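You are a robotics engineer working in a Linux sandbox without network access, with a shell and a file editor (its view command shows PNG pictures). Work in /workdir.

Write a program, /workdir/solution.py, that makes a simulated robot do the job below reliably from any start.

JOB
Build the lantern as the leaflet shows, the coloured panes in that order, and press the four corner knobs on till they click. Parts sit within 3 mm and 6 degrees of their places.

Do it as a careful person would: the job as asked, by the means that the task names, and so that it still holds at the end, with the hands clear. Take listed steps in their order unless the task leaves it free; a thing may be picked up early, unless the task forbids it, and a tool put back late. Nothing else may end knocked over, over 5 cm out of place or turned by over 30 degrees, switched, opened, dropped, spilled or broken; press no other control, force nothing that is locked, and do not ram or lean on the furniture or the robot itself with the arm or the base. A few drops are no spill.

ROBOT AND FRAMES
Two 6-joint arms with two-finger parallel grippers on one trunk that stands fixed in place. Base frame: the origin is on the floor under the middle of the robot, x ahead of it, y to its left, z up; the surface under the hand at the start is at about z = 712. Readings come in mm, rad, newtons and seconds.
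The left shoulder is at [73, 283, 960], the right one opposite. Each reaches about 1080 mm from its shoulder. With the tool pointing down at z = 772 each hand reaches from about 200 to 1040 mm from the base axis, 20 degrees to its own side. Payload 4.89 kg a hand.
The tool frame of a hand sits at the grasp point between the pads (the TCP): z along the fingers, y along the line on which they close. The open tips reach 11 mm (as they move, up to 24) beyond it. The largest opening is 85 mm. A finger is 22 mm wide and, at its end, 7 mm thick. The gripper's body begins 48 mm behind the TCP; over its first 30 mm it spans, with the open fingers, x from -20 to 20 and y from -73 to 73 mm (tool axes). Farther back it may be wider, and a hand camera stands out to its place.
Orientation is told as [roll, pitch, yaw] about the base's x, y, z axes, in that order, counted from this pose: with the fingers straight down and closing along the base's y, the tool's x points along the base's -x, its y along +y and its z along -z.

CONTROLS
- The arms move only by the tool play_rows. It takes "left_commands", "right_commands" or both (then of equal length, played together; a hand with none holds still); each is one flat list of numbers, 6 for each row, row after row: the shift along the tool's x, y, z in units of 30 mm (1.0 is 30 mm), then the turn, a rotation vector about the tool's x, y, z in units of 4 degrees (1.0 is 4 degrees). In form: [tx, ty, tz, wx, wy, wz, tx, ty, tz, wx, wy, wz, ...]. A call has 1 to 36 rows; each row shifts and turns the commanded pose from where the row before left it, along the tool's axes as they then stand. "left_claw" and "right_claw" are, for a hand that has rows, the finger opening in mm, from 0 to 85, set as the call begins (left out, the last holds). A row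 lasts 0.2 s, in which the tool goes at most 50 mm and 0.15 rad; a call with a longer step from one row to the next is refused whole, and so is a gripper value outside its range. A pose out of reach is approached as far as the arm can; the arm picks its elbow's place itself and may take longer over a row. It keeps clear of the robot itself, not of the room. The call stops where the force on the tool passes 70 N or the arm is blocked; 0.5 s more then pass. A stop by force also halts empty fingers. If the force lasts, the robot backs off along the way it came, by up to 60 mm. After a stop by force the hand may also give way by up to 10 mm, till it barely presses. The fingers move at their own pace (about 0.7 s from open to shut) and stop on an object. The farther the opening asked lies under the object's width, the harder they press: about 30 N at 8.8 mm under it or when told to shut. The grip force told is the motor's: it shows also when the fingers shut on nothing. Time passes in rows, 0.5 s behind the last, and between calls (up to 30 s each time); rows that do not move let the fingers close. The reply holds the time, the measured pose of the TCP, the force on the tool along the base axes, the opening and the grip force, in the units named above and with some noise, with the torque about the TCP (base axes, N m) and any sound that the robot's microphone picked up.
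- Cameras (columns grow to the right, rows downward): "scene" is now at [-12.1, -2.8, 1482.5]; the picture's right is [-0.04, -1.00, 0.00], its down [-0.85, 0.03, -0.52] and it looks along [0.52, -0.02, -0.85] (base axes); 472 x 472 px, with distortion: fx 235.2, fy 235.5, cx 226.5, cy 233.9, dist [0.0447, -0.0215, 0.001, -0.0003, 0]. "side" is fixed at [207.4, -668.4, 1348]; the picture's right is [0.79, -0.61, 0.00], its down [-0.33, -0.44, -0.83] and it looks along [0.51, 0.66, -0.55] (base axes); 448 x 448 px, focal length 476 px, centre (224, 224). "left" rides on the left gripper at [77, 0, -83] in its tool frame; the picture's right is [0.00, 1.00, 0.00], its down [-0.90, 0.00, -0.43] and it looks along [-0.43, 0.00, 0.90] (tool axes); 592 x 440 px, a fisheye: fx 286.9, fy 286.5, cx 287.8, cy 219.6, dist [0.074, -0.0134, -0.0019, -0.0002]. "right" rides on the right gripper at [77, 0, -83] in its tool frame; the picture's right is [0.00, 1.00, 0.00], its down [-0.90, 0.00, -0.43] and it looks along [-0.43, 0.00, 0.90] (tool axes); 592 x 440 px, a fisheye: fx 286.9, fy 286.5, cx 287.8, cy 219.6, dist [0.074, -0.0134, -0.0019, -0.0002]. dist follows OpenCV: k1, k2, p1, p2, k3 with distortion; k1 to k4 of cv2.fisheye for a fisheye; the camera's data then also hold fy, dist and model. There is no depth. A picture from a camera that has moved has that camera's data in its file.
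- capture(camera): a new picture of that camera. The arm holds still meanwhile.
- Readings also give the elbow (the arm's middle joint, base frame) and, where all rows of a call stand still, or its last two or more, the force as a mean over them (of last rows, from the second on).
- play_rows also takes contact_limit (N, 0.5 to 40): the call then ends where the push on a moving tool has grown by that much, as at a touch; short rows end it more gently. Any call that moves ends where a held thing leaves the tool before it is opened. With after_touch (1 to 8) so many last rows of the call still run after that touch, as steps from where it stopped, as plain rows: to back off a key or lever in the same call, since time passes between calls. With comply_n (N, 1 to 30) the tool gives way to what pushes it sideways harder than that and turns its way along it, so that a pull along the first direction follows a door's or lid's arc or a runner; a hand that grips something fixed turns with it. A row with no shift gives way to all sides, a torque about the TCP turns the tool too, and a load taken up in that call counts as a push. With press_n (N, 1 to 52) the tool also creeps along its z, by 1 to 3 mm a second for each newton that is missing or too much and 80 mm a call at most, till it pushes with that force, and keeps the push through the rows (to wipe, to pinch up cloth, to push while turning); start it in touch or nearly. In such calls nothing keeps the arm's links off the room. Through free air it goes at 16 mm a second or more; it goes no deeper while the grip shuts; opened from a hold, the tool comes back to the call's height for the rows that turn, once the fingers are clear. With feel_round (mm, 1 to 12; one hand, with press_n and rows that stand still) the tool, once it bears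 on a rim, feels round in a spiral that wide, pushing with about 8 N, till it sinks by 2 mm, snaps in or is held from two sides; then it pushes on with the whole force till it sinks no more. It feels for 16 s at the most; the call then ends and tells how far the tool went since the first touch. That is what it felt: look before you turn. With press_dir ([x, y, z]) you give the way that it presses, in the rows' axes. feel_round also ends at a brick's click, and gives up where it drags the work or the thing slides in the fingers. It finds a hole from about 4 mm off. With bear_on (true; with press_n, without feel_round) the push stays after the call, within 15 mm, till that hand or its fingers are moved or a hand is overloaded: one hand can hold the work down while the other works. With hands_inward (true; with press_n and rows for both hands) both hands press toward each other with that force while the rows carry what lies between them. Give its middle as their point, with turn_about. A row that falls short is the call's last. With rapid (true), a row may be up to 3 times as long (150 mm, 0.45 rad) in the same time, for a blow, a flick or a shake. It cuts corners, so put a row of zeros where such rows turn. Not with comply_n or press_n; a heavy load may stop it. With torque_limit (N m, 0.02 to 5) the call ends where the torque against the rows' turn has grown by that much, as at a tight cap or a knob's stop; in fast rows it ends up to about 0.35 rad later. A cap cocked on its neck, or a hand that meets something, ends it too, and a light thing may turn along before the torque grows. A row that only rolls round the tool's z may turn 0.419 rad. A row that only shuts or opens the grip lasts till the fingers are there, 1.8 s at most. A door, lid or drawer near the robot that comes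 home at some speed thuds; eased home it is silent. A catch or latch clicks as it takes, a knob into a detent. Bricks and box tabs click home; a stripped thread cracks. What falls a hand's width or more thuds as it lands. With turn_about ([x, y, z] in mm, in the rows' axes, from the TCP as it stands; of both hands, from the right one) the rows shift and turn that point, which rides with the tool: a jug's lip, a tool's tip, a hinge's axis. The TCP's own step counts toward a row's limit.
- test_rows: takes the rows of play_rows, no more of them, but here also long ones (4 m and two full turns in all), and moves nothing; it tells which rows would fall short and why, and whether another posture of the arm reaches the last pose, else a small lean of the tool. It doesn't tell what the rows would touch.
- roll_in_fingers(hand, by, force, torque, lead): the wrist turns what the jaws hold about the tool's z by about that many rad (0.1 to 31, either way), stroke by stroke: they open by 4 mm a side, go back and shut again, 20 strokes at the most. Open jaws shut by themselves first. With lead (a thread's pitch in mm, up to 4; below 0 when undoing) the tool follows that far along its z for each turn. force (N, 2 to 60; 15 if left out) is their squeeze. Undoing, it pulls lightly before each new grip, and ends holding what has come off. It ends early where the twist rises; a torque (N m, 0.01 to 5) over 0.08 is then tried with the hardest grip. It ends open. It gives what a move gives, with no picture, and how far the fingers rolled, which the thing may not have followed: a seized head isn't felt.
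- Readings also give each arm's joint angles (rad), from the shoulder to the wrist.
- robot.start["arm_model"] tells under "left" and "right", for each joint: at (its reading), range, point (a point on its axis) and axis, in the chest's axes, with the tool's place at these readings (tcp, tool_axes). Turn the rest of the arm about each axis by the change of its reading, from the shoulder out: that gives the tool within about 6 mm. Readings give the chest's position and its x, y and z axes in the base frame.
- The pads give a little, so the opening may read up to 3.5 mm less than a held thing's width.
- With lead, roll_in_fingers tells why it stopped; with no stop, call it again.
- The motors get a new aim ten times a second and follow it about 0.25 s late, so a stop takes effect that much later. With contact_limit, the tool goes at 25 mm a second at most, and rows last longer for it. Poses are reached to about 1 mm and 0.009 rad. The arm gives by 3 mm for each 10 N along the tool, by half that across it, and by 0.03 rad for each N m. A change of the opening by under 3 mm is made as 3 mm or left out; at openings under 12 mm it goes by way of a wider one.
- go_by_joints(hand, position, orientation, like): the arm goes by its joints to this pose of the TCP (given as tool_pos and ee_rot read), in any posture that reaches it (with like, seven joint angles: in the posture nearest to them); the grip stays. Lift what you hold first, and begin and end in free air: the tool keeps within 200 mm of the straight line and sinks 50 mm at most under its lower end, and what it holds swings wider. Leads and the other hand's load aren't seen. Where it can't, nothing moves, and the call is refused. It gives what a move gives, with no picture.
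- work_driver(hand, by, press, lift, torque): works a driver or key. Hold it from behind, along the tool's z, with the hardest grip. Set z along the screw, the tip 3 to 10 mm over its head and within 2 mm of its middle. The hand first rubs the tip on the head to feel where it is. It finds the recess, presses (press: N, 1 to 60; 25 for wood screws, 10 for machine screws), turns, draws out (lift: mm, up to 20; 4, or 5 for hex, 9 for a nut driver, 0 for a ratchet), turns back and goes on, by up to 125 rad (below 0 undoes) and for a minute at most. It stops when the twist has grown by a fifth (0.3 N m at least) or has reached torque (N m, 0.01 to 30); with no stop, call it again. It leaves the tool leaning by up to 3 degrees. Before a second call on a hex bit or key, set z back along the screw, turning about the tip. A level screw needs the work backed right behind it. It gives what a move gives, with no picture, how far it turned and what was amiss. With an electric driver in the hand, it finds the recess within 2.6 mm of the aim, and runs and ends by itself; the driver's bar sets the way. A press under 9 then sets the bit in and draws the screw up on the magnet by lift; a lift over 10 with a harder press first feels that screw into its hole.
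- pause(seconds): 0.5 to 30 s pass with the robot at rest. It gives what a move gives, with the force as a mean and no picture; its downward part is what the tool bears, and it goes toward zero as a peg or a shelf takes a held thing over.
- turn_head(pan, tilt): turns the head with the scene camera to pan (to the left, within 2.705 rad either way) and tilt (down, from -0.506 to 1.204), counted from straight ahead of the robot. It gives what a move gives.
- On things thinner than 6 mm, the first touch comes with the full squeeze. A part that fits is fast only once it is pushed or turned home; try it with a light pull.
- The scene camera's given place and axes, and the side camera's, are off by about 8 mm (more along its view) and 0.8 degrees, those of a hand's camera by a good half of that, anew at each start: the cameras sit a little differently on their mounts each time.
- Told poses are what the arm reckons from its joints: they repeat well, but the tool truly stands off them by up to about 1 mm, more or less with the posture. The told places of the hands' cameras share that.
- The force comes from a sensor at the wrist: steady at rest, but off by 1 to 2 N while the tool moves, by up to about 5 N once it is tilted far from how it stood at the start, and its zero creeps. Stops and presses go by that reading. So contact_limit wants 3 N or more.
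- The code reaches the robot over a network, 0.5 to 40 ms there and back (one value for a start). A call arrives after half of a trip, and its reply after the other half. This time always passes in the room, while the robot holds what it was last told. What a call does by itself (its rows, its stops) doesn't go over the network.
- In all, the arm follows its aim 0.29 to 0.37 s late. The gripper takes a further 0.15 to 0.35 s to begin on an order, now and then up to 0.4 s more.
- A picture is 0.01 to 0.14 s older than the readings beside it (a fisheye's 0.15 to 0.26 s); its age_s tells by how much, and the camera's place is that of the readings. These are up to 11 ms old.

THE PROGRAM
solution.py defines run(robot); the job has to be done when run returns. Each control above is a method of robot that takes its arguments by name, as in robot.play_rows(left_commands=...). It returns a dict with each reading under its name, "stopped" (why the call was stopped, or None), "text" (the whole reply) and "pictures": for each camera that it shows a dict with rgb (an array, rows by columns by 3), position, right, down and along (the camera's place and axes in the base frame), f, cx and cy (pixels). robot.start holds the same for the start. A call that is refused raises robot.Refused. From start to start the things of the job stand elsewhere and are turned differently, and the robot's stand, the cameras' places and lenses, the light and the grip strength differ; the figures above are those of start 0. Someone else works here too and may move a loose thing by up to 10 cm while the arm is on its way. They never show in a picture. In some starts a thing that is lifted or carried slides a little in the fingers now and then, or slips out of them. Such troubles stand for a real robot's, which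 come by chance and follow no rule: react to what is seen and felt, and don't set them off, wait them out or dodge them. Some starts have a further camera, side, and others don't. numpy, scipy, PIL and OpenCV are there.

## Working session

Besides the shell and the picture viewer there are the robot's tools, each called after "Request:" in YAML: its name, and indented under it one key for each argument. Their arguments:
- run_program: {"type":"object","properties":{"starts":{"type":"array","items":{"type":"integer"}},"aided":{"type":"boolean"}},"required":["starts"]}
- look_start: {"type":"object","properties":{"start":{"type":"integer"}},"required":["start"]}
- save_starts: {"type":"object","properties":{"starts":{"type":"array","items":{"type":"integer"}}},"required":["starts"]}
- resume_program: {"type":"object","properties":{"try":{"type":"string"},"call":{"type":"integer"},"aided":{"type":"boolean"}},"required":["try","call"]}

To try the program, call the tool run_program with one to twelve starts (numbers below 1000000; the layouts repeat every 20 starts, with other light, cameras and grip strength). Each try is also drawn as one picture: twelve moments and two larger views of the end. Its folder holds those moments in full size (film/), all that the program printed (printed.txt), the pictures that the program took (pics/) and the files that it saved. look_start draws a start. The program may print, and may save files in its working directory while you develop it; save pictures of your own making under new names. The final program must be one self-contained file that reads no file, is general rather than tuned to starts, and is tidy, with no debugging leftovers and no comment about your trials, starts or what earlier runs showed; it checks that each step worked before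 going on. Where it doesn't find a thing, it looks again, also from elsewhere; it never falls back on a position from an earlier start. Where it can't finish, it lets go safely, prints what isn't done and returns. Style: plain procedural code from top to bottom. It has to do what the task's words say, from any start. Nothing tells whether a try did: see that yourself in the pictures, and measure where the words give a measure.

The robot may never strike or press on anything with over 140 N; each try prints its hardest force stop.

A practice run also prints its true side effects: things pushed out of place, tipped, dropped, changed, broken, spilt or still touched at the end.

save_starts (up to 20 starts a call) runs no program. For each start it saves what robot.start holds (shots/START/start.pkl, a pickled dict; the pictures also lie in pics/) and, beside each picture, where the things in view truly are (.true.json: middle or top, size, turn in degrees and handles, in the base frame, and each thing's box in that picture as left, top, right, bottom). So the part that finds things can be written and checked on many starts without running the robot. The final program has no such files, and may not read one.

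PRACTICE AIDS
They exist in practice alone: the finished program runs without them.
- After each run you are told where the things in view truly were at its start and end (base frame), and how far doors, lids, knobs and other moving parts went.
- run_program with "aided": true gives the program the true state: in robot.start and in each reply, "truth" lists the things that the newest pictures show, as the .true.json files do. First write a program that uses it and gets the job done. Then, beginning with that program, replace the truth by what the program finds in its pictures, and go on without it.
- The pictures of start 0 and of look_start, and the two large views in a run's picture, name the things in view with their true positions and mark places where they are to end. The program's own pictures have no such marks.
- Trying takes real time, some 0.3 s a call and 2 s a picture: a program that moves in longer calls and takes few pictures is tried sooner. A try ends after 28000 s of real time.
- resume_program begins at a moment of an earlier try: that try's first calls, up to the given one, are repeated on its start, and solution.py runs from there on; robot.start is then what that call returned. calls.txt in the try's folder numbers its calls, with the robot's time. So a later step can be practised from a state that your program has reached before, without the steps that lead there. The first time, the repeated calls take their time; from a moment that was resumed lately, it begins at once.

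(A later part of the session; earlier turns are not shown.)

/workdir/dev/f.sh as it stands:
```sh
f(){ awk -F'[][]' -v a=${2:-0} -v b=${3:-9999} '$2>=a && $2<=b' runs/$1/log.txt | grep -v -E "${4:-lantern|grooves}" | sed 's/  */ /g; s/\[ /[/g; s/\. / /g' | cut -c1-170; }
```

```bash
cd /workdir && . dev/f.sh; f 021_start28 0 30 xx | head; for s in 21 26 34 29 37; do echo == $s; f 021_start$s 0 420 xx | grep -E "grooves|take post|check post|DROPPED|relay" | cut -c1-125 | head -32; done 2>&1 | head -120
```

```text
[8] found base 0.41 [628.8 -315.9 731.3 -0.8 0.9 -0.2]
[19] UNFINISHED the right camera could not be calibrated on the base
== 21
[36] grooves [-0.04 0.12 0 -0.15]
[36] grooves [-0.03 0.22 0 -0.08]
[36] grooves [0.36 -0.16 0 0.12]
[36] grooves [0.36 -0.01 0 0.04]
[36] grooves [0.12 0 -0.14 -0.04]
[36] grooves [0.24 0 -0.08 0.03]
[36] grooves [0.12 0.36 -0.16 0 ]
[36] grooves [0.04 0.36 -0.01 0 ]
[36] take post left 0.2 [749.5 279.2 810 0 0 -1.5] -> [801.8 -3.4 813.6 0.2 0 0 ]
[59] check post 0.76 [0.01 -0.62 -0.35 -0.12 -0.24 0.38]
[59] take post left 2.2 [823.6 279.1 811.4 0 -10 0.1] -> [800.7 -98.2 815 0 -10 0 ]
[85] check post 0.83 [-0.18 -0.12 -0.5 -0.33 -0.06 0.19]
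[85] take post left 0.2 [749.1 209.3 810 0 0 -0.6] -> [706.9 -2.9 813.4 -0 0.1 -0.1]
[111] check post 0.72 [-0.37 -0.34 -0.33 0.06 0.31 0.23]
[111] take post left 0.2 [824.7 209.1 809.8 0 0 0.3] -> [706.5 -98.8 813.4 0 0.3 -90 ]
[125] DROPPED post [824 208.8 797.8 -0.2 0.1 -89.6] B [754 -50.9]
[141] grooves [0.12 0.36 -0.02 0 ]
[141] grooves [0.12 0.36 -0.01 0 ]
[141] take post left 0.2 [825.1 209.2 809.8 0 0 -2.9] -> [706.5 -98.8 813.4 0 0.3 -90 ]
[166] check post 0.59 [0.12 -0.14 0.42 0.01 0 0.14]
[204] DROPPED blue pane [758.6 -313.7 853.4 -0.1 0 79.5] B [754.8 -50.7]
== 26
[36] grooves [-0.04 0.22 0 -0.08]
[36] grooves [0.36 -0.16 0 0.12]
[36] grooves [-0.04 0.12 0 -0.16]
[36] grooves [0.36 -0.07 0 0.04]
[36] grooves [0.24 0 -0.08 0 ]
[36] grooves [0.12 0.36 -0.16 0 ]
[36] grooves [0.12 0 -0.16 -0.04]
[36] grooves [0.04 0.36 -0.06 0 ]
[36] take post left 0.2 [600.2 279.7 810.5 0 0 -1.5] -> [652.4 -3.6 814.9 0.1 -0.1 -0.1]
[59] check post 0.78 [0.1 -0.02 0.26 -0.2 -0.41 0.69]
[59] take post left 0.3 [675 209.5 810.6 0 0 0.1] -> [652.6 -98 813.8 0 0 -0.2]
[85] check post 0.79 [-0.4 0.1 -0.19 0.14 -0.04 -0.22]
[85] take post left 0.3 [599.9 210 811 0 0 -0.7] -> [557.4 -2.6 814 -0.2 -0.1 0 ]
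[111] check post 0.67 [-0.93 -0.26 0.11 -0.19 0.51 0.32]
[111] take post left 0.2 [675.1 279.2 810.8 0 0 0.4] -> [557.6 -97.9 813.9 0 0.3 -90.1]
[124] DROPPED post [631.6 142.4 837.2 0.1 -0.4 -121.8] B [605.2 -50.1]
[140] grooves [0.12 0.24 -0.16 -0.08]
[140] grooves [0.12 0.24 -0.16 -0.08]
[140] take post right 0.2 [633.2 143.6 810.4 0 0 55.1] -> [557.6 -97.9 813.9 0.3 -0 -0.1]
[169] check post 0.8 [-0.37 -0.4 -0.38 -0.11 0.15 -0.02]
[206] DROPPED blue pane [608.4 -355.4 784.2 0.2 0.1 89.8] B [604.7 -50.1]
== 34
[36] grooves [-0.04 0.12 0 -0.16]
[36] grooves [-0 0.24 0 -0.08]
[36] grooves [0.36 -0.16 0 0.12]
[36] grooves [0.36 -0.06 0 0.04]
[36] grooves [0.12 0 -0.16 -0.04]
[36] grooves [0.24 0 -0.08 0.08]
[36] grooves [0.12 0.36 -0.16 0 ]
[36] grooves [0.04 0.36 -0.06 0 ]
[36] take post left 0.2 [599.9 280.2 810.4 0 0 -0.8] -> [652.2 -2.6 814.3 0.1 -0.1 0 ]
[60] check post 0.8 [-0.17 -0.42 -0.26 -0.08 -0.08 0.33]
[60] take post left 0.3 [675.2 209.9 810.1 0 0 0.5] -> [652.4 -97.5 814 0 -0 0 ]
[84] check post 0.8 [0.27 -0.33 -0.08 0.05 0.06 0.22]
[84] take post left 0.3 [599.8 210 810.4 0 0 -0.3] -> [556.9 -2.2 814 -0.1 -0 0.1]
[111] check post 0.68 [0.43 -0.34 -0.53 0.07 0.17 -0.77]
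[111] take post left 0.2 [675.3 279.9 810.3 0 0 0.5] -> [557.2 -97.4 814.3 0 0.1 -90.1]
[136] check post 0.58 [-0.16 -0.48 0.08 0.03 -0.04 0.24]
[399] DROPPED blue pane [607.6 -153.3 856 0.1 -0.1 38.2] B [605 -49.2]
== 29
[46] grooves [0.16 0.12 0 -0.08]
[46] grooves [-0.04 0.12 0 -0.16]
[46] grooves [0.36 -0.16 0 0.12]
[46] grooves [0.36 -0.04 0 0.04]
[46] grooves [0.16 0.12 0 -0.08]
[46] grooves [0.12 0 -0.16 -0.04]
[46] grooves [0.12 0.36 -0.16 0 ]
[46] grooves [0.06 0.36 -0.04 0 ]
[46] take post left 2.2 [747.7 229.5 812 0 -10 0.7] -> [800.4 -53.1 815.4 0.2 -9.9 0.1]
[57] DROPPED post [748.9 230 802.3 0.2 -0 0.4] B [754 -100.5]
[73] grooves [0.36 0.12 0 -0.08]
[73] grooves [0.36 0.12 0 -0.08]
[73] take post left 2.3 [747.9 228.9 811.8 0 -10 1.8] -> [800.4 -53.1 815.4 0.2 -9.9 0.1]
[85] DROPPED post [786.5 25.6 860.9 -0.2 0.1 1 ] B [754 -100.5]
[101] relay post [599.7 0.1 734.2 -90 88.8 0 ]
[101] take post left 5.6 [796.8 88.7 744.6 -1.2 -0 82.1] -> [599.3 44.1 752.6 -1.2 0 90 ]
[126] take post left 12.6 [599.5 85.3 744.8 1.7 -45 -91.1] -> [615.8 113.8 822.4 -0 45.1 -31.2]
[156] grooves [0.24 0 0.01 -0.16]
[156] grooves [0.24 0 0.01 -0.16]
[156] take post right 0.2 [601 123.4 809.6 0 0 58.9] -> [801.7 -148.1 813.6 -0.1 0.1 -89.9]
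[223] check post 0.64 [0.05 0.11 0.41 -0.04 -0.31 -0.06]
[223] take post left 3.1 [824.1 160.5 811.8 0 -10 -89.5] -> [802.2 -53 815.9 -0 -10 0.2]
[246] take post left 18.2 [784.6 -4.4 760.6 35.2 -39.3 -130 ] -> [615.2 115.8 820.9 -0 45.1 -26.5]
[258] take post right 12.2 [782.4 -32.2 760.6 -1.9 -40 75.4] -> [633.7 -85.4 771.4 0 50.1 61.5]
[288] grooves [0.24 0.24 0 -0.08]
[288] grooves [0.24 0.24 0 -0.08]
[288] take post right 0.9 [625.8 -100.6 809.7 0 0 -29.1] -> [803.4 -53 814.4 -0 0 0.2]
[312] check post 0.8 [0.02 -0.53 0.01 -0.21 -0.41 0.7 ]
[312] take post left 0.3 [749.2 159.4 810.5 0 0 0.2] -> [708.5 -53.9 814.3 0 0 0.4]
[338] check post 0.68 [0.34 0 -0.43 0.31 0.15 0.3 ]
[338] take post left 0.2 [824.1 229.4 810.5 0 0 0.9] -> [707.3 -148.6 814.1 0 0.2 -89.5]
[366] check post 0.62 [-0.18 0.04 0.05 0.25 0.08 -0.32]
== 37
[36] grooves [0.16 0.04 0 -0.08]
[36] grooves [-0.04 0.12 0 -0.16]
[36] grooves [0.36 -0.16 0 0.12]
[36] grooves [0.36 -0.02 0 0.04]
[36] grooves [0.16 0.04 0 -0.08]
[36] grooves [0.12 0 -0.16 -0.04]
[36] grooves [0.12 0.36 -0.16 0 ]
[36] grooves [0.04 0.36 -0.02 0 ]
[36] take post left 0.2 [650.5 279.4 810.3 0 0 1 ] -> [702.8 -3.2 813.8 0.1 -0.1 0.1]
[61] check post 0.8 [-0.02 -0.13 -0.22 0.09 -0.11 0.69]
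[61] take post left 0.3 [725.8 209.3 810.3 0 0 0.9] -> [702.4 -98.3 814 0 -0 0.1]
[87] check post 0.78 [-0.7 0.23 -0.21 0.1 0.15 0.42]
[87] take post left 0.3 [650.9 209 810.2 0 0 0.6] -> [606.9 -3.1 814.4 -0.1 -0 0.2]
[115] check post 0.69 [-0.4 -0.65 -0.04 -0.18 0.14 0.4 ]
[115] take post left 0.2 [726 279.6 810.2 0 0 0.4] -> [607.4 -98.3 814.3 0 0.2 -89.8]
[128] DROPPED post [647.6 30.9 837.1 0.1 -0.1 -149.1] B [654.8 -50.4]
[174] grooves [0 0.24 -0.16 -0.08]
[174] grooves [0 0.24 -0.16 -0.08]
[174] take post right 0.2 [649.2 31.7 810.5 0 0 26.9] -> [607.4 -98.3 814.3 0.2 -0 0.2]
[200] check post 0.83 [-0.01 0.05 -0.43 -0.16 0.02 0.05]
[277] DROPPED blue pane [655.5 -279.1 855.3 -0.1 -0.2 73.1] B [655.5 -50.2]
```

```bash
cd /workdir; wc -l src/*.py; cat src/10_head.py src/20_shapes.py
```

```text
  108 src/10_head.py
  210 src/20_shapes.py
  228 src/30_camera.py
   91 src/40_motion.py
  352 src/50_find.py
  190 src/55_plan.py
  159 src/60_survey.py
  397 src/70_handle.py
  104 src/80_steps.py
 1839 total
"""Builds the lantern kit in the leaflet's order: posts, tea light, panes, top frame, knobs, roof.

Parts are found by colour in the hand cameras' pictures and measured by fitting their edges.
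Each one is taken, measured again in the fingers together with its seat, eased in by touch and
checked. Lengths are in mm, angles in degrees, and poses are 4 x 4 matrices in the base frame.
"""
import itertools
from collections import namedtuple
from functools import lru_cache
from types import SimpleNamespace

import cv2
import numpy as np
from scipy.optimize import least_squares, linear_sum_assignment
from scipy.spatial import ConvexHull, cKDTree
from scipy.spatial.transform import Rotation

HANDS = ("left", "right")
TABLE_Z = 712.0
BOARD_Z = TABLE_Z + 6.0
TOOL_DOWN = np.diag([-1.0, 1.0, -1.0, 1.0])
ROW_UNITS = np.array([30.0] * 3 + [np.radians(4)] * 3)
WRIST_TO_TOOL, WRIST_OFFSET, WRIST_LINK = 242.0, 134.0, 100.0
WRIST_ROLL = 155.0              # usable turn of the last joint, either way
MAX_STRETCH = 795.0             # shoulder to wrist with the elbow still well bent
MOUNT_SPREAD = np.r_[4.0, 4.0, 7.0, np.radians([1.0, 1.0, 1.0])]

world = SimpleNamespace()


class Unfinished(Exception):
    """A step that cannot be completed."""


# ---------------------------------------------------------------- poses

def pose(position=(0, 0, 0), yaw=0.0, pitch=0.0, roll=0.0):
    matrix = np.eye(4)
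    matrix[:3, :3] = Rotation.from_euler("xyz", [roll, pitch, yaw], degrees=True).as_matrix()
    matrix[:3, 3] = position
    return matrix


def small_move(step):
    """The pose for a shift and a rotation vector in radians."""
    matrix = np.eye(4)
    matrix[:3, :3] = Rotation.from_rotvec(step[3:]).as_matrix()
    matrix[:3, 3] = step[:3]
    return matrix


def step_between(a, b):
    """Shift and rotation vector from pose a to pose b, in the axes of a."""
    change = inverse(a) @ b
    return np.r_[change[:3, 3], Rotation.from_matrix(change[:3, :3]).as_rotvec()]


def inverse(matrix):
    return np.linalg.inv(matrix)


def carry(matrix, points):
    return np.asarray(points, float) @ matrix[:3, :3].T + matrix[:3, 3]


def carry_each(matrices, points):
    return points @ matrices[:, :3, :3].transpose(0, 2, 1) + matrices[:, None, :3, 3]


def shifted(matrix, x=0.0, y=0.0, z=0.0):
    result = matrix.copy()
    result[:3, 3] += (x, y, z)
    return result


def at_height(matrix, z):
    return shifted(matrix, z=z - matrix[2, 3])


def unit(vectors):
    return vectors / (np.linalg.norm(vectors, axis=-1, keepdims=True) + 1e-12)


def wrap(angle, period=360.0):
    return (angle + period / 2) % period - period / 2


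def yaw_of(matrix):
    return np.degrees(np.arctan2(-matrix[0, 1], matrix[1, 1]))


def tilt_of(matrix):
    return np.degrees(np.arccos(np.clip(matrix[2, 2], -1, 1)))


def apart(a, b):
    """Level distance between two poses."""
    return float(np.hypot(*(a[:2, 3] - b[:2, 3])))


def upright(matrix):
    return pose(matrix[:3, 3], yaw_of(matrix))


def turns_of(matrix, turns):
    return [matrix @ pose(yaw=turn) for turn in turns]


# ---------------------------------------------------------------- shapes of the parts
# A shape has sharp edges, turned surfaces (whose outline depends on the view) and convex solids.

def square(half, z, x=0.0, y=0.0):
    return [(x + a * half, y + b * half, z) for a, b in ((1, 1), (-1, 1), (-1, -1), (1, -1))]


def circle(radius, z, x=0.0, y=0.0, count=24):
    turn = np.arange(count) * 2 * np.pi / count
    return [(x + radius * np.cos(t), y + radius * np.sin(t), z) for t in turn]


def loop(points):
    return list(zip(points, points[1:] + points[:1]))


def block(xs, ys, zs):
    return list(itertools.product(xs, ys, zs))


def block_edges(corners):
    return [(a, b) for a, b in itertools.combinations(corners, 2) if np.sum(np.not_equal(a, b)) == 1]


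def turned_solid(profile, inset=0.0):
    return [p for radius, z in profile for p in circle(radius - inset, z, count=12)]


def solid(corners):
    corners = np.array(corners, float)
    return SimpleNamespace(corners=corners, planes=np.unique(ConvexHull(corners).equations.round(5), axis=0))


def turned_edges(profile, count=32):
    """The facet edges of a turned surface, each with the normals of the two facets that meet at it."""
    rings = np.array([circle(max(radius, 1e-3), z, count=count) for radius, z in [(0, profile[0][1]), *profile, (0, profile[-1][1])]])
    ahead = np.roll(rings, -1, axis=1)
    normals = unit(np.cross(ahead[1:] - rings[:-1], rings[1:] - ahead[:-1]))
    edges = []
    for i, j in itertools.product(range(1, len(rings) - 1), range(count)):
        edges.append((rings[i, j], ahead[i, j], normals[i - 1, j], normals[i, j]))
        if i < len(rings) - 2:
            edges.append((rings[i, j], rings[i + 1, j], normals[i, j - 1], normals[i, j]))
    return edges


def shape(sharp, solids, turned=()):
    """Samples the edges. One shows where just one of its two facets faces the eye: a sharp one always."""
    anyway = np.array([0.3, 0.5, 0.8])
    edges = [(a, b, anyway, -anyway, 2.0) for a, b in np.array(sharp, float)]
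    edges += [(*edge, 0.7) for profile in turned for edge in turned_edges(profile)]
    samples = []
    for a, b, one, other, spacing in edges:
        length = np.linalg.norm(b - a)
        trim = 1.0 if length > 8 else 0.0
        count = max(1, round((length - 2 * trim) / spacing))
        for along in trim + (np.arange(count) + 0.5) * (length - 2 * trim) / count:
            samples.append((a + (b - a) * along / length, (b - a) / length, one, other))
    samples = np.array(samples)
    return SimpleNamespace(points=samples[:, 0], tangents=samples[:, 1], facets=samples[:, 2:], solids=[solid(s) for s in solids])


BOARD = np.array([140.0, 380.0])    # half its size
CORNER = 47.5                   # mortises, pegs and holes lie this far from the lantern's axis in x and y
CORNERS = [(CORNER, CORNER), (-CORNER, CORNER), (-CORNER, -CORNER), (CORNER, -CORNER)]
BASE_HEIGHT = 16.0
TENON = 11.0
POST_HEIGHT = 92.0
PEG = [(4.5, 92.0), (4.5, 98.5), (2.9, 101.7), (2.9, 107.2), (2.3, 108.0)]
PANE_HEIGHT = 90.0
FRAME_HEIGHT = 9.0
PLUG = 6.0
KNOB = [(8.6, 0.0), (8.6, 6.5), (9.5, 10.5), (7.7, 16.3), (1.8, 20.0)]
LIGHT = [(19.0, 0.0), (19.0, 18.0), (17.8, 19.0)]
FLAME = [(3.2, 19.0), (4.4, 25.0), (1.0, 36.0)]
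HANDLE = [(8.0, 23.0), (8.0, 40.0), (10.0, 42.0), (10.0, 44.0), (8.5, 46.0)]


def board_shape():
    """Origin in the middle of the top face."""
    return shape(loop([(x * BOARD[0], y * BOARD[1], 0) for x, y, _ in square(1, 0)]), [])


def base_shape():
    """Origin in the middle of the top face."""
    body = block((-65, 65), (-65, 65), (-BASE_HEIGHT, 0))
    edges = loop(square(65, 0)) + loop(circle(20.5, 0))
    for x, y in CORNERS:
        edges += 2 * loop(square(5.3, 0, x, y))
    return shape(edges, [body])


def post_shape():
    """Origin on the axis at the shoulder above the tenon; the grooves face -x and -y."""
    section = [(9, 9), (-9, 9), (-9, 2.1), (-4, 2.1), (-4, -2.1), (-9, -2.1), (-9, -9),
               (-2.1, -9), (-2.1, -4), (2.1, -4), (2.1, -9), (9, -9)]
    edges = [((x, y, 0), (x, y, POST_HEIGHT)) for x, y in section if max(abs(x), abs(y)) == 9]
    edges += 2 * (loop([(x, y, POST_HEIGHT) for x, y in section]) + loop([(x, y, 0) for x, y in section]))
    tenon = block((-5, 5), (-5, 5), (-TENON, 0))
    solids = [block((-9, 9), (-9, 9), (0, POST_HEIGHT)), tenon, turned_solid(PEG[:2], 0.2), turned_solid(PEG[2:], 0.2)]
    return shape(edges + block_edges(tenon) + loop(square(5, -TENON)), solids, [PEG])


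def pane_shape():
    """Origin in the middle of the lower edge; x runs along that edge."""
    body = block((-42.5, 42.5), (-1.5, 1.5), (0, PANE_HEIGHT))
    edges = block_edges(body)
    ends = [(a, b) for a, b in edges if a[1] != b[1]]
    return shape(edges + 5 * ends, [body])


def frame_shape():
    """Origin in the middle of the lower face."""
    top = FRAME_HEIGHT
    edges = block_edges(block((-60, 60), (-60, 60), (0, top))) + loop(square(28, top)) + loop(square(28, 0))
    for x, y in CORNERS:
        edges += loop(circle(5, top, x, y))
    bars = [block((-60, 60), (28 * s, 60 * s), (0, top)) for s in (1, -1)]
    bars += [block((28 * s, 60 * s), (-60, 60), (0, top)) for s in (1, -1)]
    return shape(edges, bars)


def knob_shape():
    """Origin in the middle of the foot."""
    foot = 2 * loop(circle(8.4, -0.1)) + 3 * loop(circle(3.2, -0.1))
    return shape(foot, [turned_solid(KNOB[:2], 0.2), turned_solid(KNOB[1:], 0.2)], [KNOB])


def light_shape():
    """Origin in the middle of the foot."""
    return shape([], [turned_solid(LIGHT, 0.2), turned_solid(FLAME, 0.2)], [LIGHT, FLAME, FLAME])


def roof_shape():
    """Origin in the middle under the eaves; the plug for the frame's window hangs below."""
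    eaves, ridge = square(33, 2), square(9, 23)
    edges = loop(eaves) + list(zip(eaves, ridge)) + loop(ridge)
    solids = [square(33, 0) + eaves + ridge, block((-27.5, 27.5), (-27.5, 27.5), (-PLUG, 0)),
              turned_solid(HANDLE[:2], 0.2), turned_solid(HANDLE[1:], 0.2)]
    return shape(edges, solids, [HANDLE])


def holder_shape(blocks, more_edges=()):
    """The origin is that of the part that rests in the holder."""
    return shape([edge for corners in blocks for edge in block_edges(corners)] + list(more_edges), blocks)


def pads_shape():
    """The pale side faces of the wide open finger pads, in the tool frame."""
    faces = [block((11,), (44.3 * side, 49.55 * side), (-26.3, 8.3)) for side in (1, -1)]
    edges = [edge for face in faces for edge in block_edges(face)]
    return shape(edges + 4 * [(a, b) for a, b in edges if a[2] == b[2]], [])


SHAPES = {"board": board_shape(), "base": base_shape(), "post": post_shape(), "pane": pane_shape(), "frame": frame_shape(),
          "knob": knob_shape(), "light": light_shape(), "roof": roof_shape(), "pads": pads_shape(),
          "stand": holder_shape([block((-14, 14), (-14, 14), (-12, 0))], 2 * loop(square(5.6, 0))),
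          "rack": holder_shape([block((20 * x, 36 * x), (2 * y, 9 * y), (0, 18)) for x, y, _ in square(1, 0)]),
          "rails": holder_shape([block((-62, 62), (26 * y, 34 * y), (-8, -0.5)) for y in (1, -1)]),
          "stops": holder_shape([block((48 * x, 72 * x), (48 * y, 72 * y), (-16, -4)) for x, y, _ in square(1, 0)])}
HOLDERS = {"post": "stand", "pane": "rack", "frame": "rails", "base": "stops"}


def surface_points(corners, spacing=6.0):
    corners = np.array(corners, float)
    points = []
    for a, b, c in corners[ConvexHull(corners).simplices]:
        count = int(np.ceil(max(np.linalg.norm([a - b, b - c, c - a], axis=1)) / spacing))
        points += [a + ((b - a) * i + (c - a) * j) / count for i in range(count + 1) for j in range(count + 1 - i)]
    points = np.array(points)
    return points[np.unique(np.round(points / (0.7 * spacing)), axis=0, return_index=True)[1]].tolist() + corners.tolist()


@lru_cache(maxsize=None)
def part_points(kind):
    return np.array([point for piece in SHAPES[kind].solids for point in surface_points(piece.corners)])


def middle_of(kind):
    return (part_points(kind).min(axis=0) + part_points(kind).max(axis=0)) / 2


def new_part(name, place, hand=None):
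    """A part lies at its pose in the base frame, or in the tool frame while a hand holds it."""
    return SimpleNamespace(name=name, kind=name.split()[-1], pose=place, hand=hand, built=False, holder=None, grooves_read=False)


def centre_of(part):
    return pose(carry(part.pose, middle_of(part.kind)))


def has_fallen(part):
    return tilt_of(part.pose) > 30 and part.kind != "frame"


def fingertip(width):
    """How far the tips reach beyond the grasp point at an opening."""
    return np.sqrt(57.15 ** 2 - (min(width, 85) / 2 - 5) ** 2) - 32.1


def gripper_solids(width):
    """Corner points of the pads, links and palm in the tool frame."""
    tip, inner = fingertip(width), width / 2
    pad = block((-11, 11), (inner, inner + 7), (tip,)) + block((-11, 11), (inner, inner + 13), (tip - 7, tip - 37))
    link = (block((-14, 14), (inner + 2.5, inner + 30), (tip - 44, tip - 54)) + block((-14, 14), (inner + 2.5, inner + 14), (tip - 36,))
            + block((-20, 20), (inner + 6, inner + 24), (tip - 48,)) + block((-20, 20), (6, 64 + width / 9), (-62, -82)))
    fingers = [np.array(piece) * (1, side, 1) for piece in (pad, link) for side in (1, -1)]
    return fingers + [np.array(block((-20, 20), (-40, 40), (-54, -90)))]
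```

```bash
cd /workdir; cat src/30_camera.py src/40_motion.py
```

```text
# ---------------------------------------------------------------- hand cameras

def camera_pose(picture):
    u, _, v = np.linalg.svd(np.array([picture["right"], picture["down"], picture["along"]]).T)
    matrix = pose(picture["position"])
    matrix[:3, :3] = u @ v
    return matrix


def make_view(hand, picture):
    return SimpleNamespace(
        hand=hand, rgb=picture["rgb"], image=picture["rgb"].astype(np.float32), flow=None, hues=None, tints={},
        tool=camera_pose(picture) @ inverse(world.told_mount[hand]),
        focal=np.array([picture["f"], picture["fy"]]), centre=np.array([picture["cx"], picture["cy"]]),
        dist=picture["dist"], fingers=[solid(s) for s in gripper_solids(width_of(hand))])


def look(hand):
    return make_view(hand, world.robot.capture(camera=hand)["pictures"][hand])


def eye(view):
    return view.tool @ world.mount[view.hand]


def project(view, points):
    """Pixels of points given in the base frame."""
    local = carry(inverse(eye(view)), points)
    across = np.hypot(local[..., 0], local[..., 1]) + 1e-9
    angle = np.minimum(np.arctan2(across, local[..., 2]), 1.4)
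    radius = angle * np.polyval([*view.dist[::-1], 1.0], angle * angle)
    return view.centre + view.focal * local[..., :2] * (radius / across)[..., None]


def in_picture(view, pixels, border=6):
    size = np.array(view.rgb.shape[1::-1])
    inside = np.all((pixels > border) & (pixels < size - 1 - border), axis=-1)
    return inside & (np.linalg.norm(pixels - view.centre, axis=-1) < 1.1 * view.focal[0] - border)


def sample(image, pixels, method=cv2.INTER_LINEAR):
    """Values of an image at a two-dimensional array of pixels."""
    return cv2.remap(image, pixels.astype(np.float32), None, method, borderMode=cv2.BORDER_REPLICATE)


def hidden(points, origin, solids, place, margin):
    """Which points the solids, grown by a margin, hide from an origin."""
    back = inverse(place)
    origin = carry(back, origin)
    rays = carry(back, points) - origin
    covered = np.zeros(len(points), bool)
    for piece in solids:
        outside = piece.planes[:, :3] @ origin + piece.planes[:, 3] - margin
        rate = rays @ piece.planes[:, :3].T
        rate[np.abs(rate) < 1e-9] = 1e-9
        reach = -outside / rate
        enter = np.where(rate < 0, reach, 0).max(axis=1)
        leave = np.where(rate > 0, reach, 1).min(axis=1)
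        covered |= enter < np.minimum(leave, 1)
    return covered


def place_in(view, part):
    return view.tool @ part.pose if part.hand else part.pose


def in_sight(view, points, part=None, others=()):
    """Which points are in the picture and not behind the fingers, the part itself or other parts."""
    origin = eye(view)[:3, 3]
    seen = in_picture(view, project(view, points))
    if part is None or part.kind != "pads":
        seen &= ~hidden(points, origin, view.fingers, view.tool, 0.8)
    if part is not None:
        seen &= ~hidden(points, origin, SHAPES[part.kind].solids, place_in(view, part), -0.05)
    for other in others:
        if other is not part and other.hand in (None, view.hand):
            margin = -0.3 if part is not None and part.built and other.built else 1.0
            seen[seen] = ~hidden(points[seen], origin, SHAPES[other.kind].solids, place_in(view, other), margin)
    return seen


# ---------------------------------------------------------------- fitting shapes to edges

def outline(view, part, others):
    """Visible edge points of a part in its own frame, with their normals in the picture."""
    model, place = SHAPES[part.kind], place_in(view, part)
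    origin = carry(inverse(place), eye(view)[:3, 3])
    shows = np.einsum("nfk,nk->nf", model.facets, origin - model.points).prod(axis=1) < 0
    points, tangents = model.points[shows], model.tangents[shows]
    seen = in_sight(view, carry(place, points), part, others)
    points, tangents = points[seen], tangents[seen]
    along = unit(project(view, carry(place, points + 0.1 * tangents)) - project(view, carry(place, points)))
    return points, along[:, ::-1] * (1, -1)


def nearest_edges(view, pixels, normals, span):
    """Offset along the normal to the best edge within a span of pixels, and that edge's contrast."""
    steps = np.arange(-span - 1.5, span + 1.6, 0.5)
    line = pixels[:, None] + steps[None, :, None] * normals[:, None]
    aside = normals[:, None, ::-1] * (1, -1)
    profile = sum(sample(view.image, line + k * aside, cv2.INTER_CUBIC) for k in (-1, 0, 1)) / 3
    slope = np.linalg.norm(profile[:, 4:] + profile[:, 3:-1] - profile[:, 1:-3] - profile[:, :-4], axis=2) / 3
    before, here, after = slope[:, :-2], slope[:, 1:-1], slope[:, 2:]
    offsets = steps[3:-3] + 0.25 * (before - after) / np.minimum(before - 2 * here + after, -1e-6)
    merit = np.sqrt(here) * ((here >= before) & (here > after)) * np.exp(-(steps[3:-3] / span) ** 2)
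    best = np.arange(len(pixels)), merit.argmax(axis=1)
    found = merit[best] > 0
    return np.where(found, offsets[best], 0), np.where(found, here[best], 0)


def crowded(pixels, normals):
    """Which edge points have a parallel edge so close that the two blur into one."""
    pairs = cKDTree(pixels).query_pairs(3.0, output_type="ndarray")
    a, b = pairs.T
    gap = np.abs(np.sum((pixels[a] - pixels[b]) * normals[a], axis=1))
    close = (np.abs(np.sum(normals[a] * normals[b], axis=1)) > 0.95) & (gap > 0.9) & (gap < 2.6)
    return np.isin(np.arange(len(pixels)), pairs[close])


def edge_equations(view, part, others, span):
    """The part's edge points, how their offsets in the picture change as they move, the offsets and weights."""
    points, normals = outline(view, part, others)
    spots = carry(place_in(view, part), points)
    if len(spots) == 0:
        return spots, spots, np.zeros(0), np.zeros(0)
    pixels = project(view, spots)
    offsets, contrast = nearest_edges(view, pixels, normals, span)
    pulls = np.stack([np.sum((project(view, spots + 0.01 * axis) - pixels) * normals, axis=1) / 0.01 for axis in np.eye(3)], 1)
    weights = contrast ** 2 / (contrast ** 2 + 36) / (1 + (offsets / (0.25 * span)) ** 2) ** 2
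    return spots, pulls, offsets, weights * np.where(crowded(pixels, normals), 0.15, 1.0)


def levers(frame, spots, pulls):
    local = pulls @ frame[:3, :3]
    return np.c_[local, np.cross(carry(inverse(frame), spots), local)]


def loose(parts, spread, expected=None, pivot=np.eye(4)):
    """A rigid group for fit(): its first part is expected at a pose, give or take a spread.

    The spread is in mm and degrees along the axes of the pivot, a frame that rides on that part.
    """
    expected = parts[0].pose if expected is None else expected
    return SimpleNamespace(parts=parts, expected=expected @ pivot, pivot=pivot, spread=np.r_[spread[:3], np.radians(spread[3:])])


def move_together(parts, new_pose):
    change = new_pose @ inverse(parts[0].pose)
    for part in parts:
        part.pose = change @ part.pose


def fit(views, groups, others=(), spans=(5, 4, 3, 2, 2, 2), mount_too=False):
    """Moves groups of parts, and the camera on its mount if asked, until their edges lie on the pictures'."""
    hand = views[0].hand
    spreads = [group.spread for group in groups] + [MOUNT_SPREAD] * mount_too
    stiffness = np.concatenate(spreads) ** -2.0
    for span in spans:
        strain = [step_between(group.parts[0].pose @ group.pivot, group.expected) for group in groups]
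        strain += [step_between(world.mount[hand], world.told_mount[hand])] * mount_too
        matrix, vector = np.diag(stiffness), stiffness * np.concatenate(strain)
        for view, (i, group) in itertools.product(views, enumerate(groups)):
            for part in group.parts:
                spots, pulls, offsets, weights = edge_equations(view, part, others, span)
                rows = np.zeros((len(spots), len(stiffness)))
                rows[:, 6 * i:6 * i + 6] = levers(place_in(view, group.parts[0]) @ group.pivot, spots, pulls)
                if mount_too:
                    rows[:, -6:] = -levers(eye(view), spots, pulls)
                matrix += rows.T @ (rows * weights[:, None])
                vector += rows.T @ (offsets * weights)
        steps = np.linalg.solve(matrix, vector).reshape(-1, 6)
        for group, step in zip(groups, steps):
            move_together(group.parts, group.parts[0].pose @ group.pivot @ small_move(step) @ inverse(group.pivot))
        if mount_too:
            world.mount[hand] = world.mount[hand] @ small_move(steps[-1])


def edge_flow(view):
    """Per pixel the doubled angle of the colour gradient, as a vector that saturates with contrast."""
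    if view.flow is None:
        smooth = cv2.GaussianBlur(view.image, (0, 0), 0.8)
        gx, gy = (cv2.Sobel(smooth, cv2.CV_32F, *order) / 8 for order in ((1, 0), (0, 1)))
        xx, xy, yy = (gx * gx).sum(2), (gx * gy).sum(2), (gy * gy).sum(2)
        view.flow = np.dstack([xx - yy, 2 * xy]) / (xx + yy + 36)[..., None]
    return view.flow


def edge_scores(views, part, moves, others=()):
    """How well the part's edges meet the pictures' (up to 1) after each of some moves in its own frame."""
    total, count = np.zeros(len(moves)), 0
    for view in views:
        points, normals = outline(view, part, others)
        points, normals = points[::len(points) // 250 + 1], normals[::len(points) // 250 + 1]
        if len(points):
            spots = carry_each(place_in(view, part) @ np.array(moves), points)
            doubled = np.c_[normals[:, 0] ** 2 - normals[:, 1] ** 2, 2 * normals[:, 0] * normals[:, 1]]
            total += np.sum(sample(edge_flow(view), project(view, spots)) * doubled, axis=(1, 2))
            count += len(points)
    return total / max(count, 20)


def match(views, part, others=()):
    return edge_scores(views, part, [np.eye(4)], others)[0]


def spread_of(reach, step):
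    return step * np.arange(-round(reach / step), round(reach / step) + 1)


def shifts(xs=(0,), ys=(0,), zs=(0,)):
    moves = np.tile(np.eye(4), (len(xs) * len(ys) * len(zs), 1, 1))
    moves[:, :3, 3] = block(xs, ys, zs)
    return moves


def best_pose(views, part, starts, moves, others=(), by_colour=0.0):
    """Puts the part at the start pose and move that suit the pictures best; returns the score."""
    results = []
    for start in starts:
        part.pose = start
        scores = edge_scores(views, part, moves, others)
        if by_colour:
            scores += by_colour * tint_shares(views, part, moves, others)
        results.append((scores.max(), start @ moves[scores.argmax()]))
    score, part.pose = max(results, key=lambda result: result[0])
    return score


# ---------------------------------------------------------------- moving the arms

def tool_of(hand):
    """The measured pose of a hand."""
    roll, pitch, yaw = np.degrees(world.reply[hand + "_ee_rot"])
    return pose(world.reply[hand + "_tool_pos"], yaw, pitch, roll) @ TOOL_DOWN


def width_of(hand):
    return world.reply[hand + "_width"]


def force_on(hand):
    return np.array(world.reply.get(hand + "_mean force", world.reply[hand + "_ft_force"]), float)


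def bearing(hand, point):
    """The direction from a hand's shoulder to a point."""
    x, y = np.asarray(point)[:2] - world.shoulder[hand][:2]
    return np.degrees(np.arctan2(y, x))


def wrist_joints(hand, tool):
    """Where the three joints of the wrist lie for a pose, from the hand to the forearm; None if they cannot turn so."""
    wrist = tool[:3, 3] - WRIST_TO_TOOL * tool[:3, 2]
    x, y, _ = wrist - world.shoulder[hand]
    side = 1 if hand == "left" else -1
    heading = np.arctan2(y, x) + side * np.arcsin(min(1, WRIST_OFFSET / np.hypot(x, y)))
    across = np.array([-np.sin(heading), np.cos(heading), 0])
    link = unit(np.cross(tool[:3, 2], across))
    if -tool[:3, 0] @ link < np.cos(np.radians(WRIST_ROLL)) or abs(across @ tool[:3, 2]) > 0.8:
        return None
    return np.cumsum([wrist, -WRIST_LINK * link, side * WRIST_OFFSET * across], axis=0)


def stretch(hand, tool):
    """The distance that upper arm and forearm must span for a pose."""
    joints = wrist_joints(hand, tool)
    return np.inf if joints is None else float(np.linalg.norm(joints[-1] - world.shoulder[hand]))


def path(start, goal, step):
    """Poses along a straight line. The hand turns by way of straight ahead, never round the back."""
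    swing = yaw_of(goal) - yaw_of(start)
    lean = step_between(start, pose(yaw=-swing) @ goal)[3:]
    way = goal[:3, 3] - start[:3, 3]
    count = max(1, int(np.ceil(max(np.linalg.norm(way) / step, (abs(np.radians(swing)) + np.linalg.norm(lean)) / 0.13))))
    poses = []
    for share in np.linspace(0, 1, count + 1):
        poses.append(pose(yaw=share * swing) @ start @ small_move(np.r_[0, 0, 0, share * lean]))
        poses[-1][:3, 3] = start[:3, 3] + share * way
    return poses


def move(hand, goal, step=40.0, claw=None, rest=0, **options):
    """Moves a hand in a straight line; tells whether it got there without being stopped."""
    poses = path(world.aim[hand], goal, step)
    rows = [step_between(a, b) / ROW_UNITS for a, b in zip(poses, poses[1:])] + [np.zeros(6)] * rest
    if claw is not None:
        options[hand + "_claw"] = float(claw)
    for chunk in np.array_split(np.array(rows), -(-len(rows) // 36)):
        world.reply = world.robot.play_rows(**{hand + "_commands": chunk.ravel().tolist()}, **options)
        world.sounds += world.reply.get("heard", "") + " "
        if world.reply["stopped"]:
            break
    tool = tool_of(hand)
    miss = step_between(goal, tool)
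    turned_short = np.linalg.norm(miss[3:]) > np.radians(1.5)
    arrived = not world.reply["stopped"] and np.linalg.norm(miss[:3]) < 4 and not turned_short
    world.aim[hand] = (tool if turned_short else goal).copy()
    astray = np.abs(tool[:3, 3] - goal[:3, 3]) > 1.0
    world.aim[hand][:3, 3] = np.where(astray, tool[:3, 3], goal[:3, 3])
    return arrived


def go(hand, goal, step=40.0, **options):
    """Moves through free air, and makes up for what a fast move falls short."""
    arrived = move(hand, goal, step, **options) or (not world.reply["stopped"] and move(hand, goal, 10, rest=2))
    if not arrived: note('MISS', hand, D(goal, tool_of(hand)), world.reply['stopped'])
    if world.reply["stopped"] and "left the tool" not in world.reply["stopped"]:
        world.bumps += 1
        if world.bumps > 2:
            raise Unfinished("an arm keeps meeting something unseen")
    return arrived


def set_claw(hand, opening, rest=3):
    move(hand, world.aim[hand], claw=opening, rest=rest)
    return width_of(hand)
```

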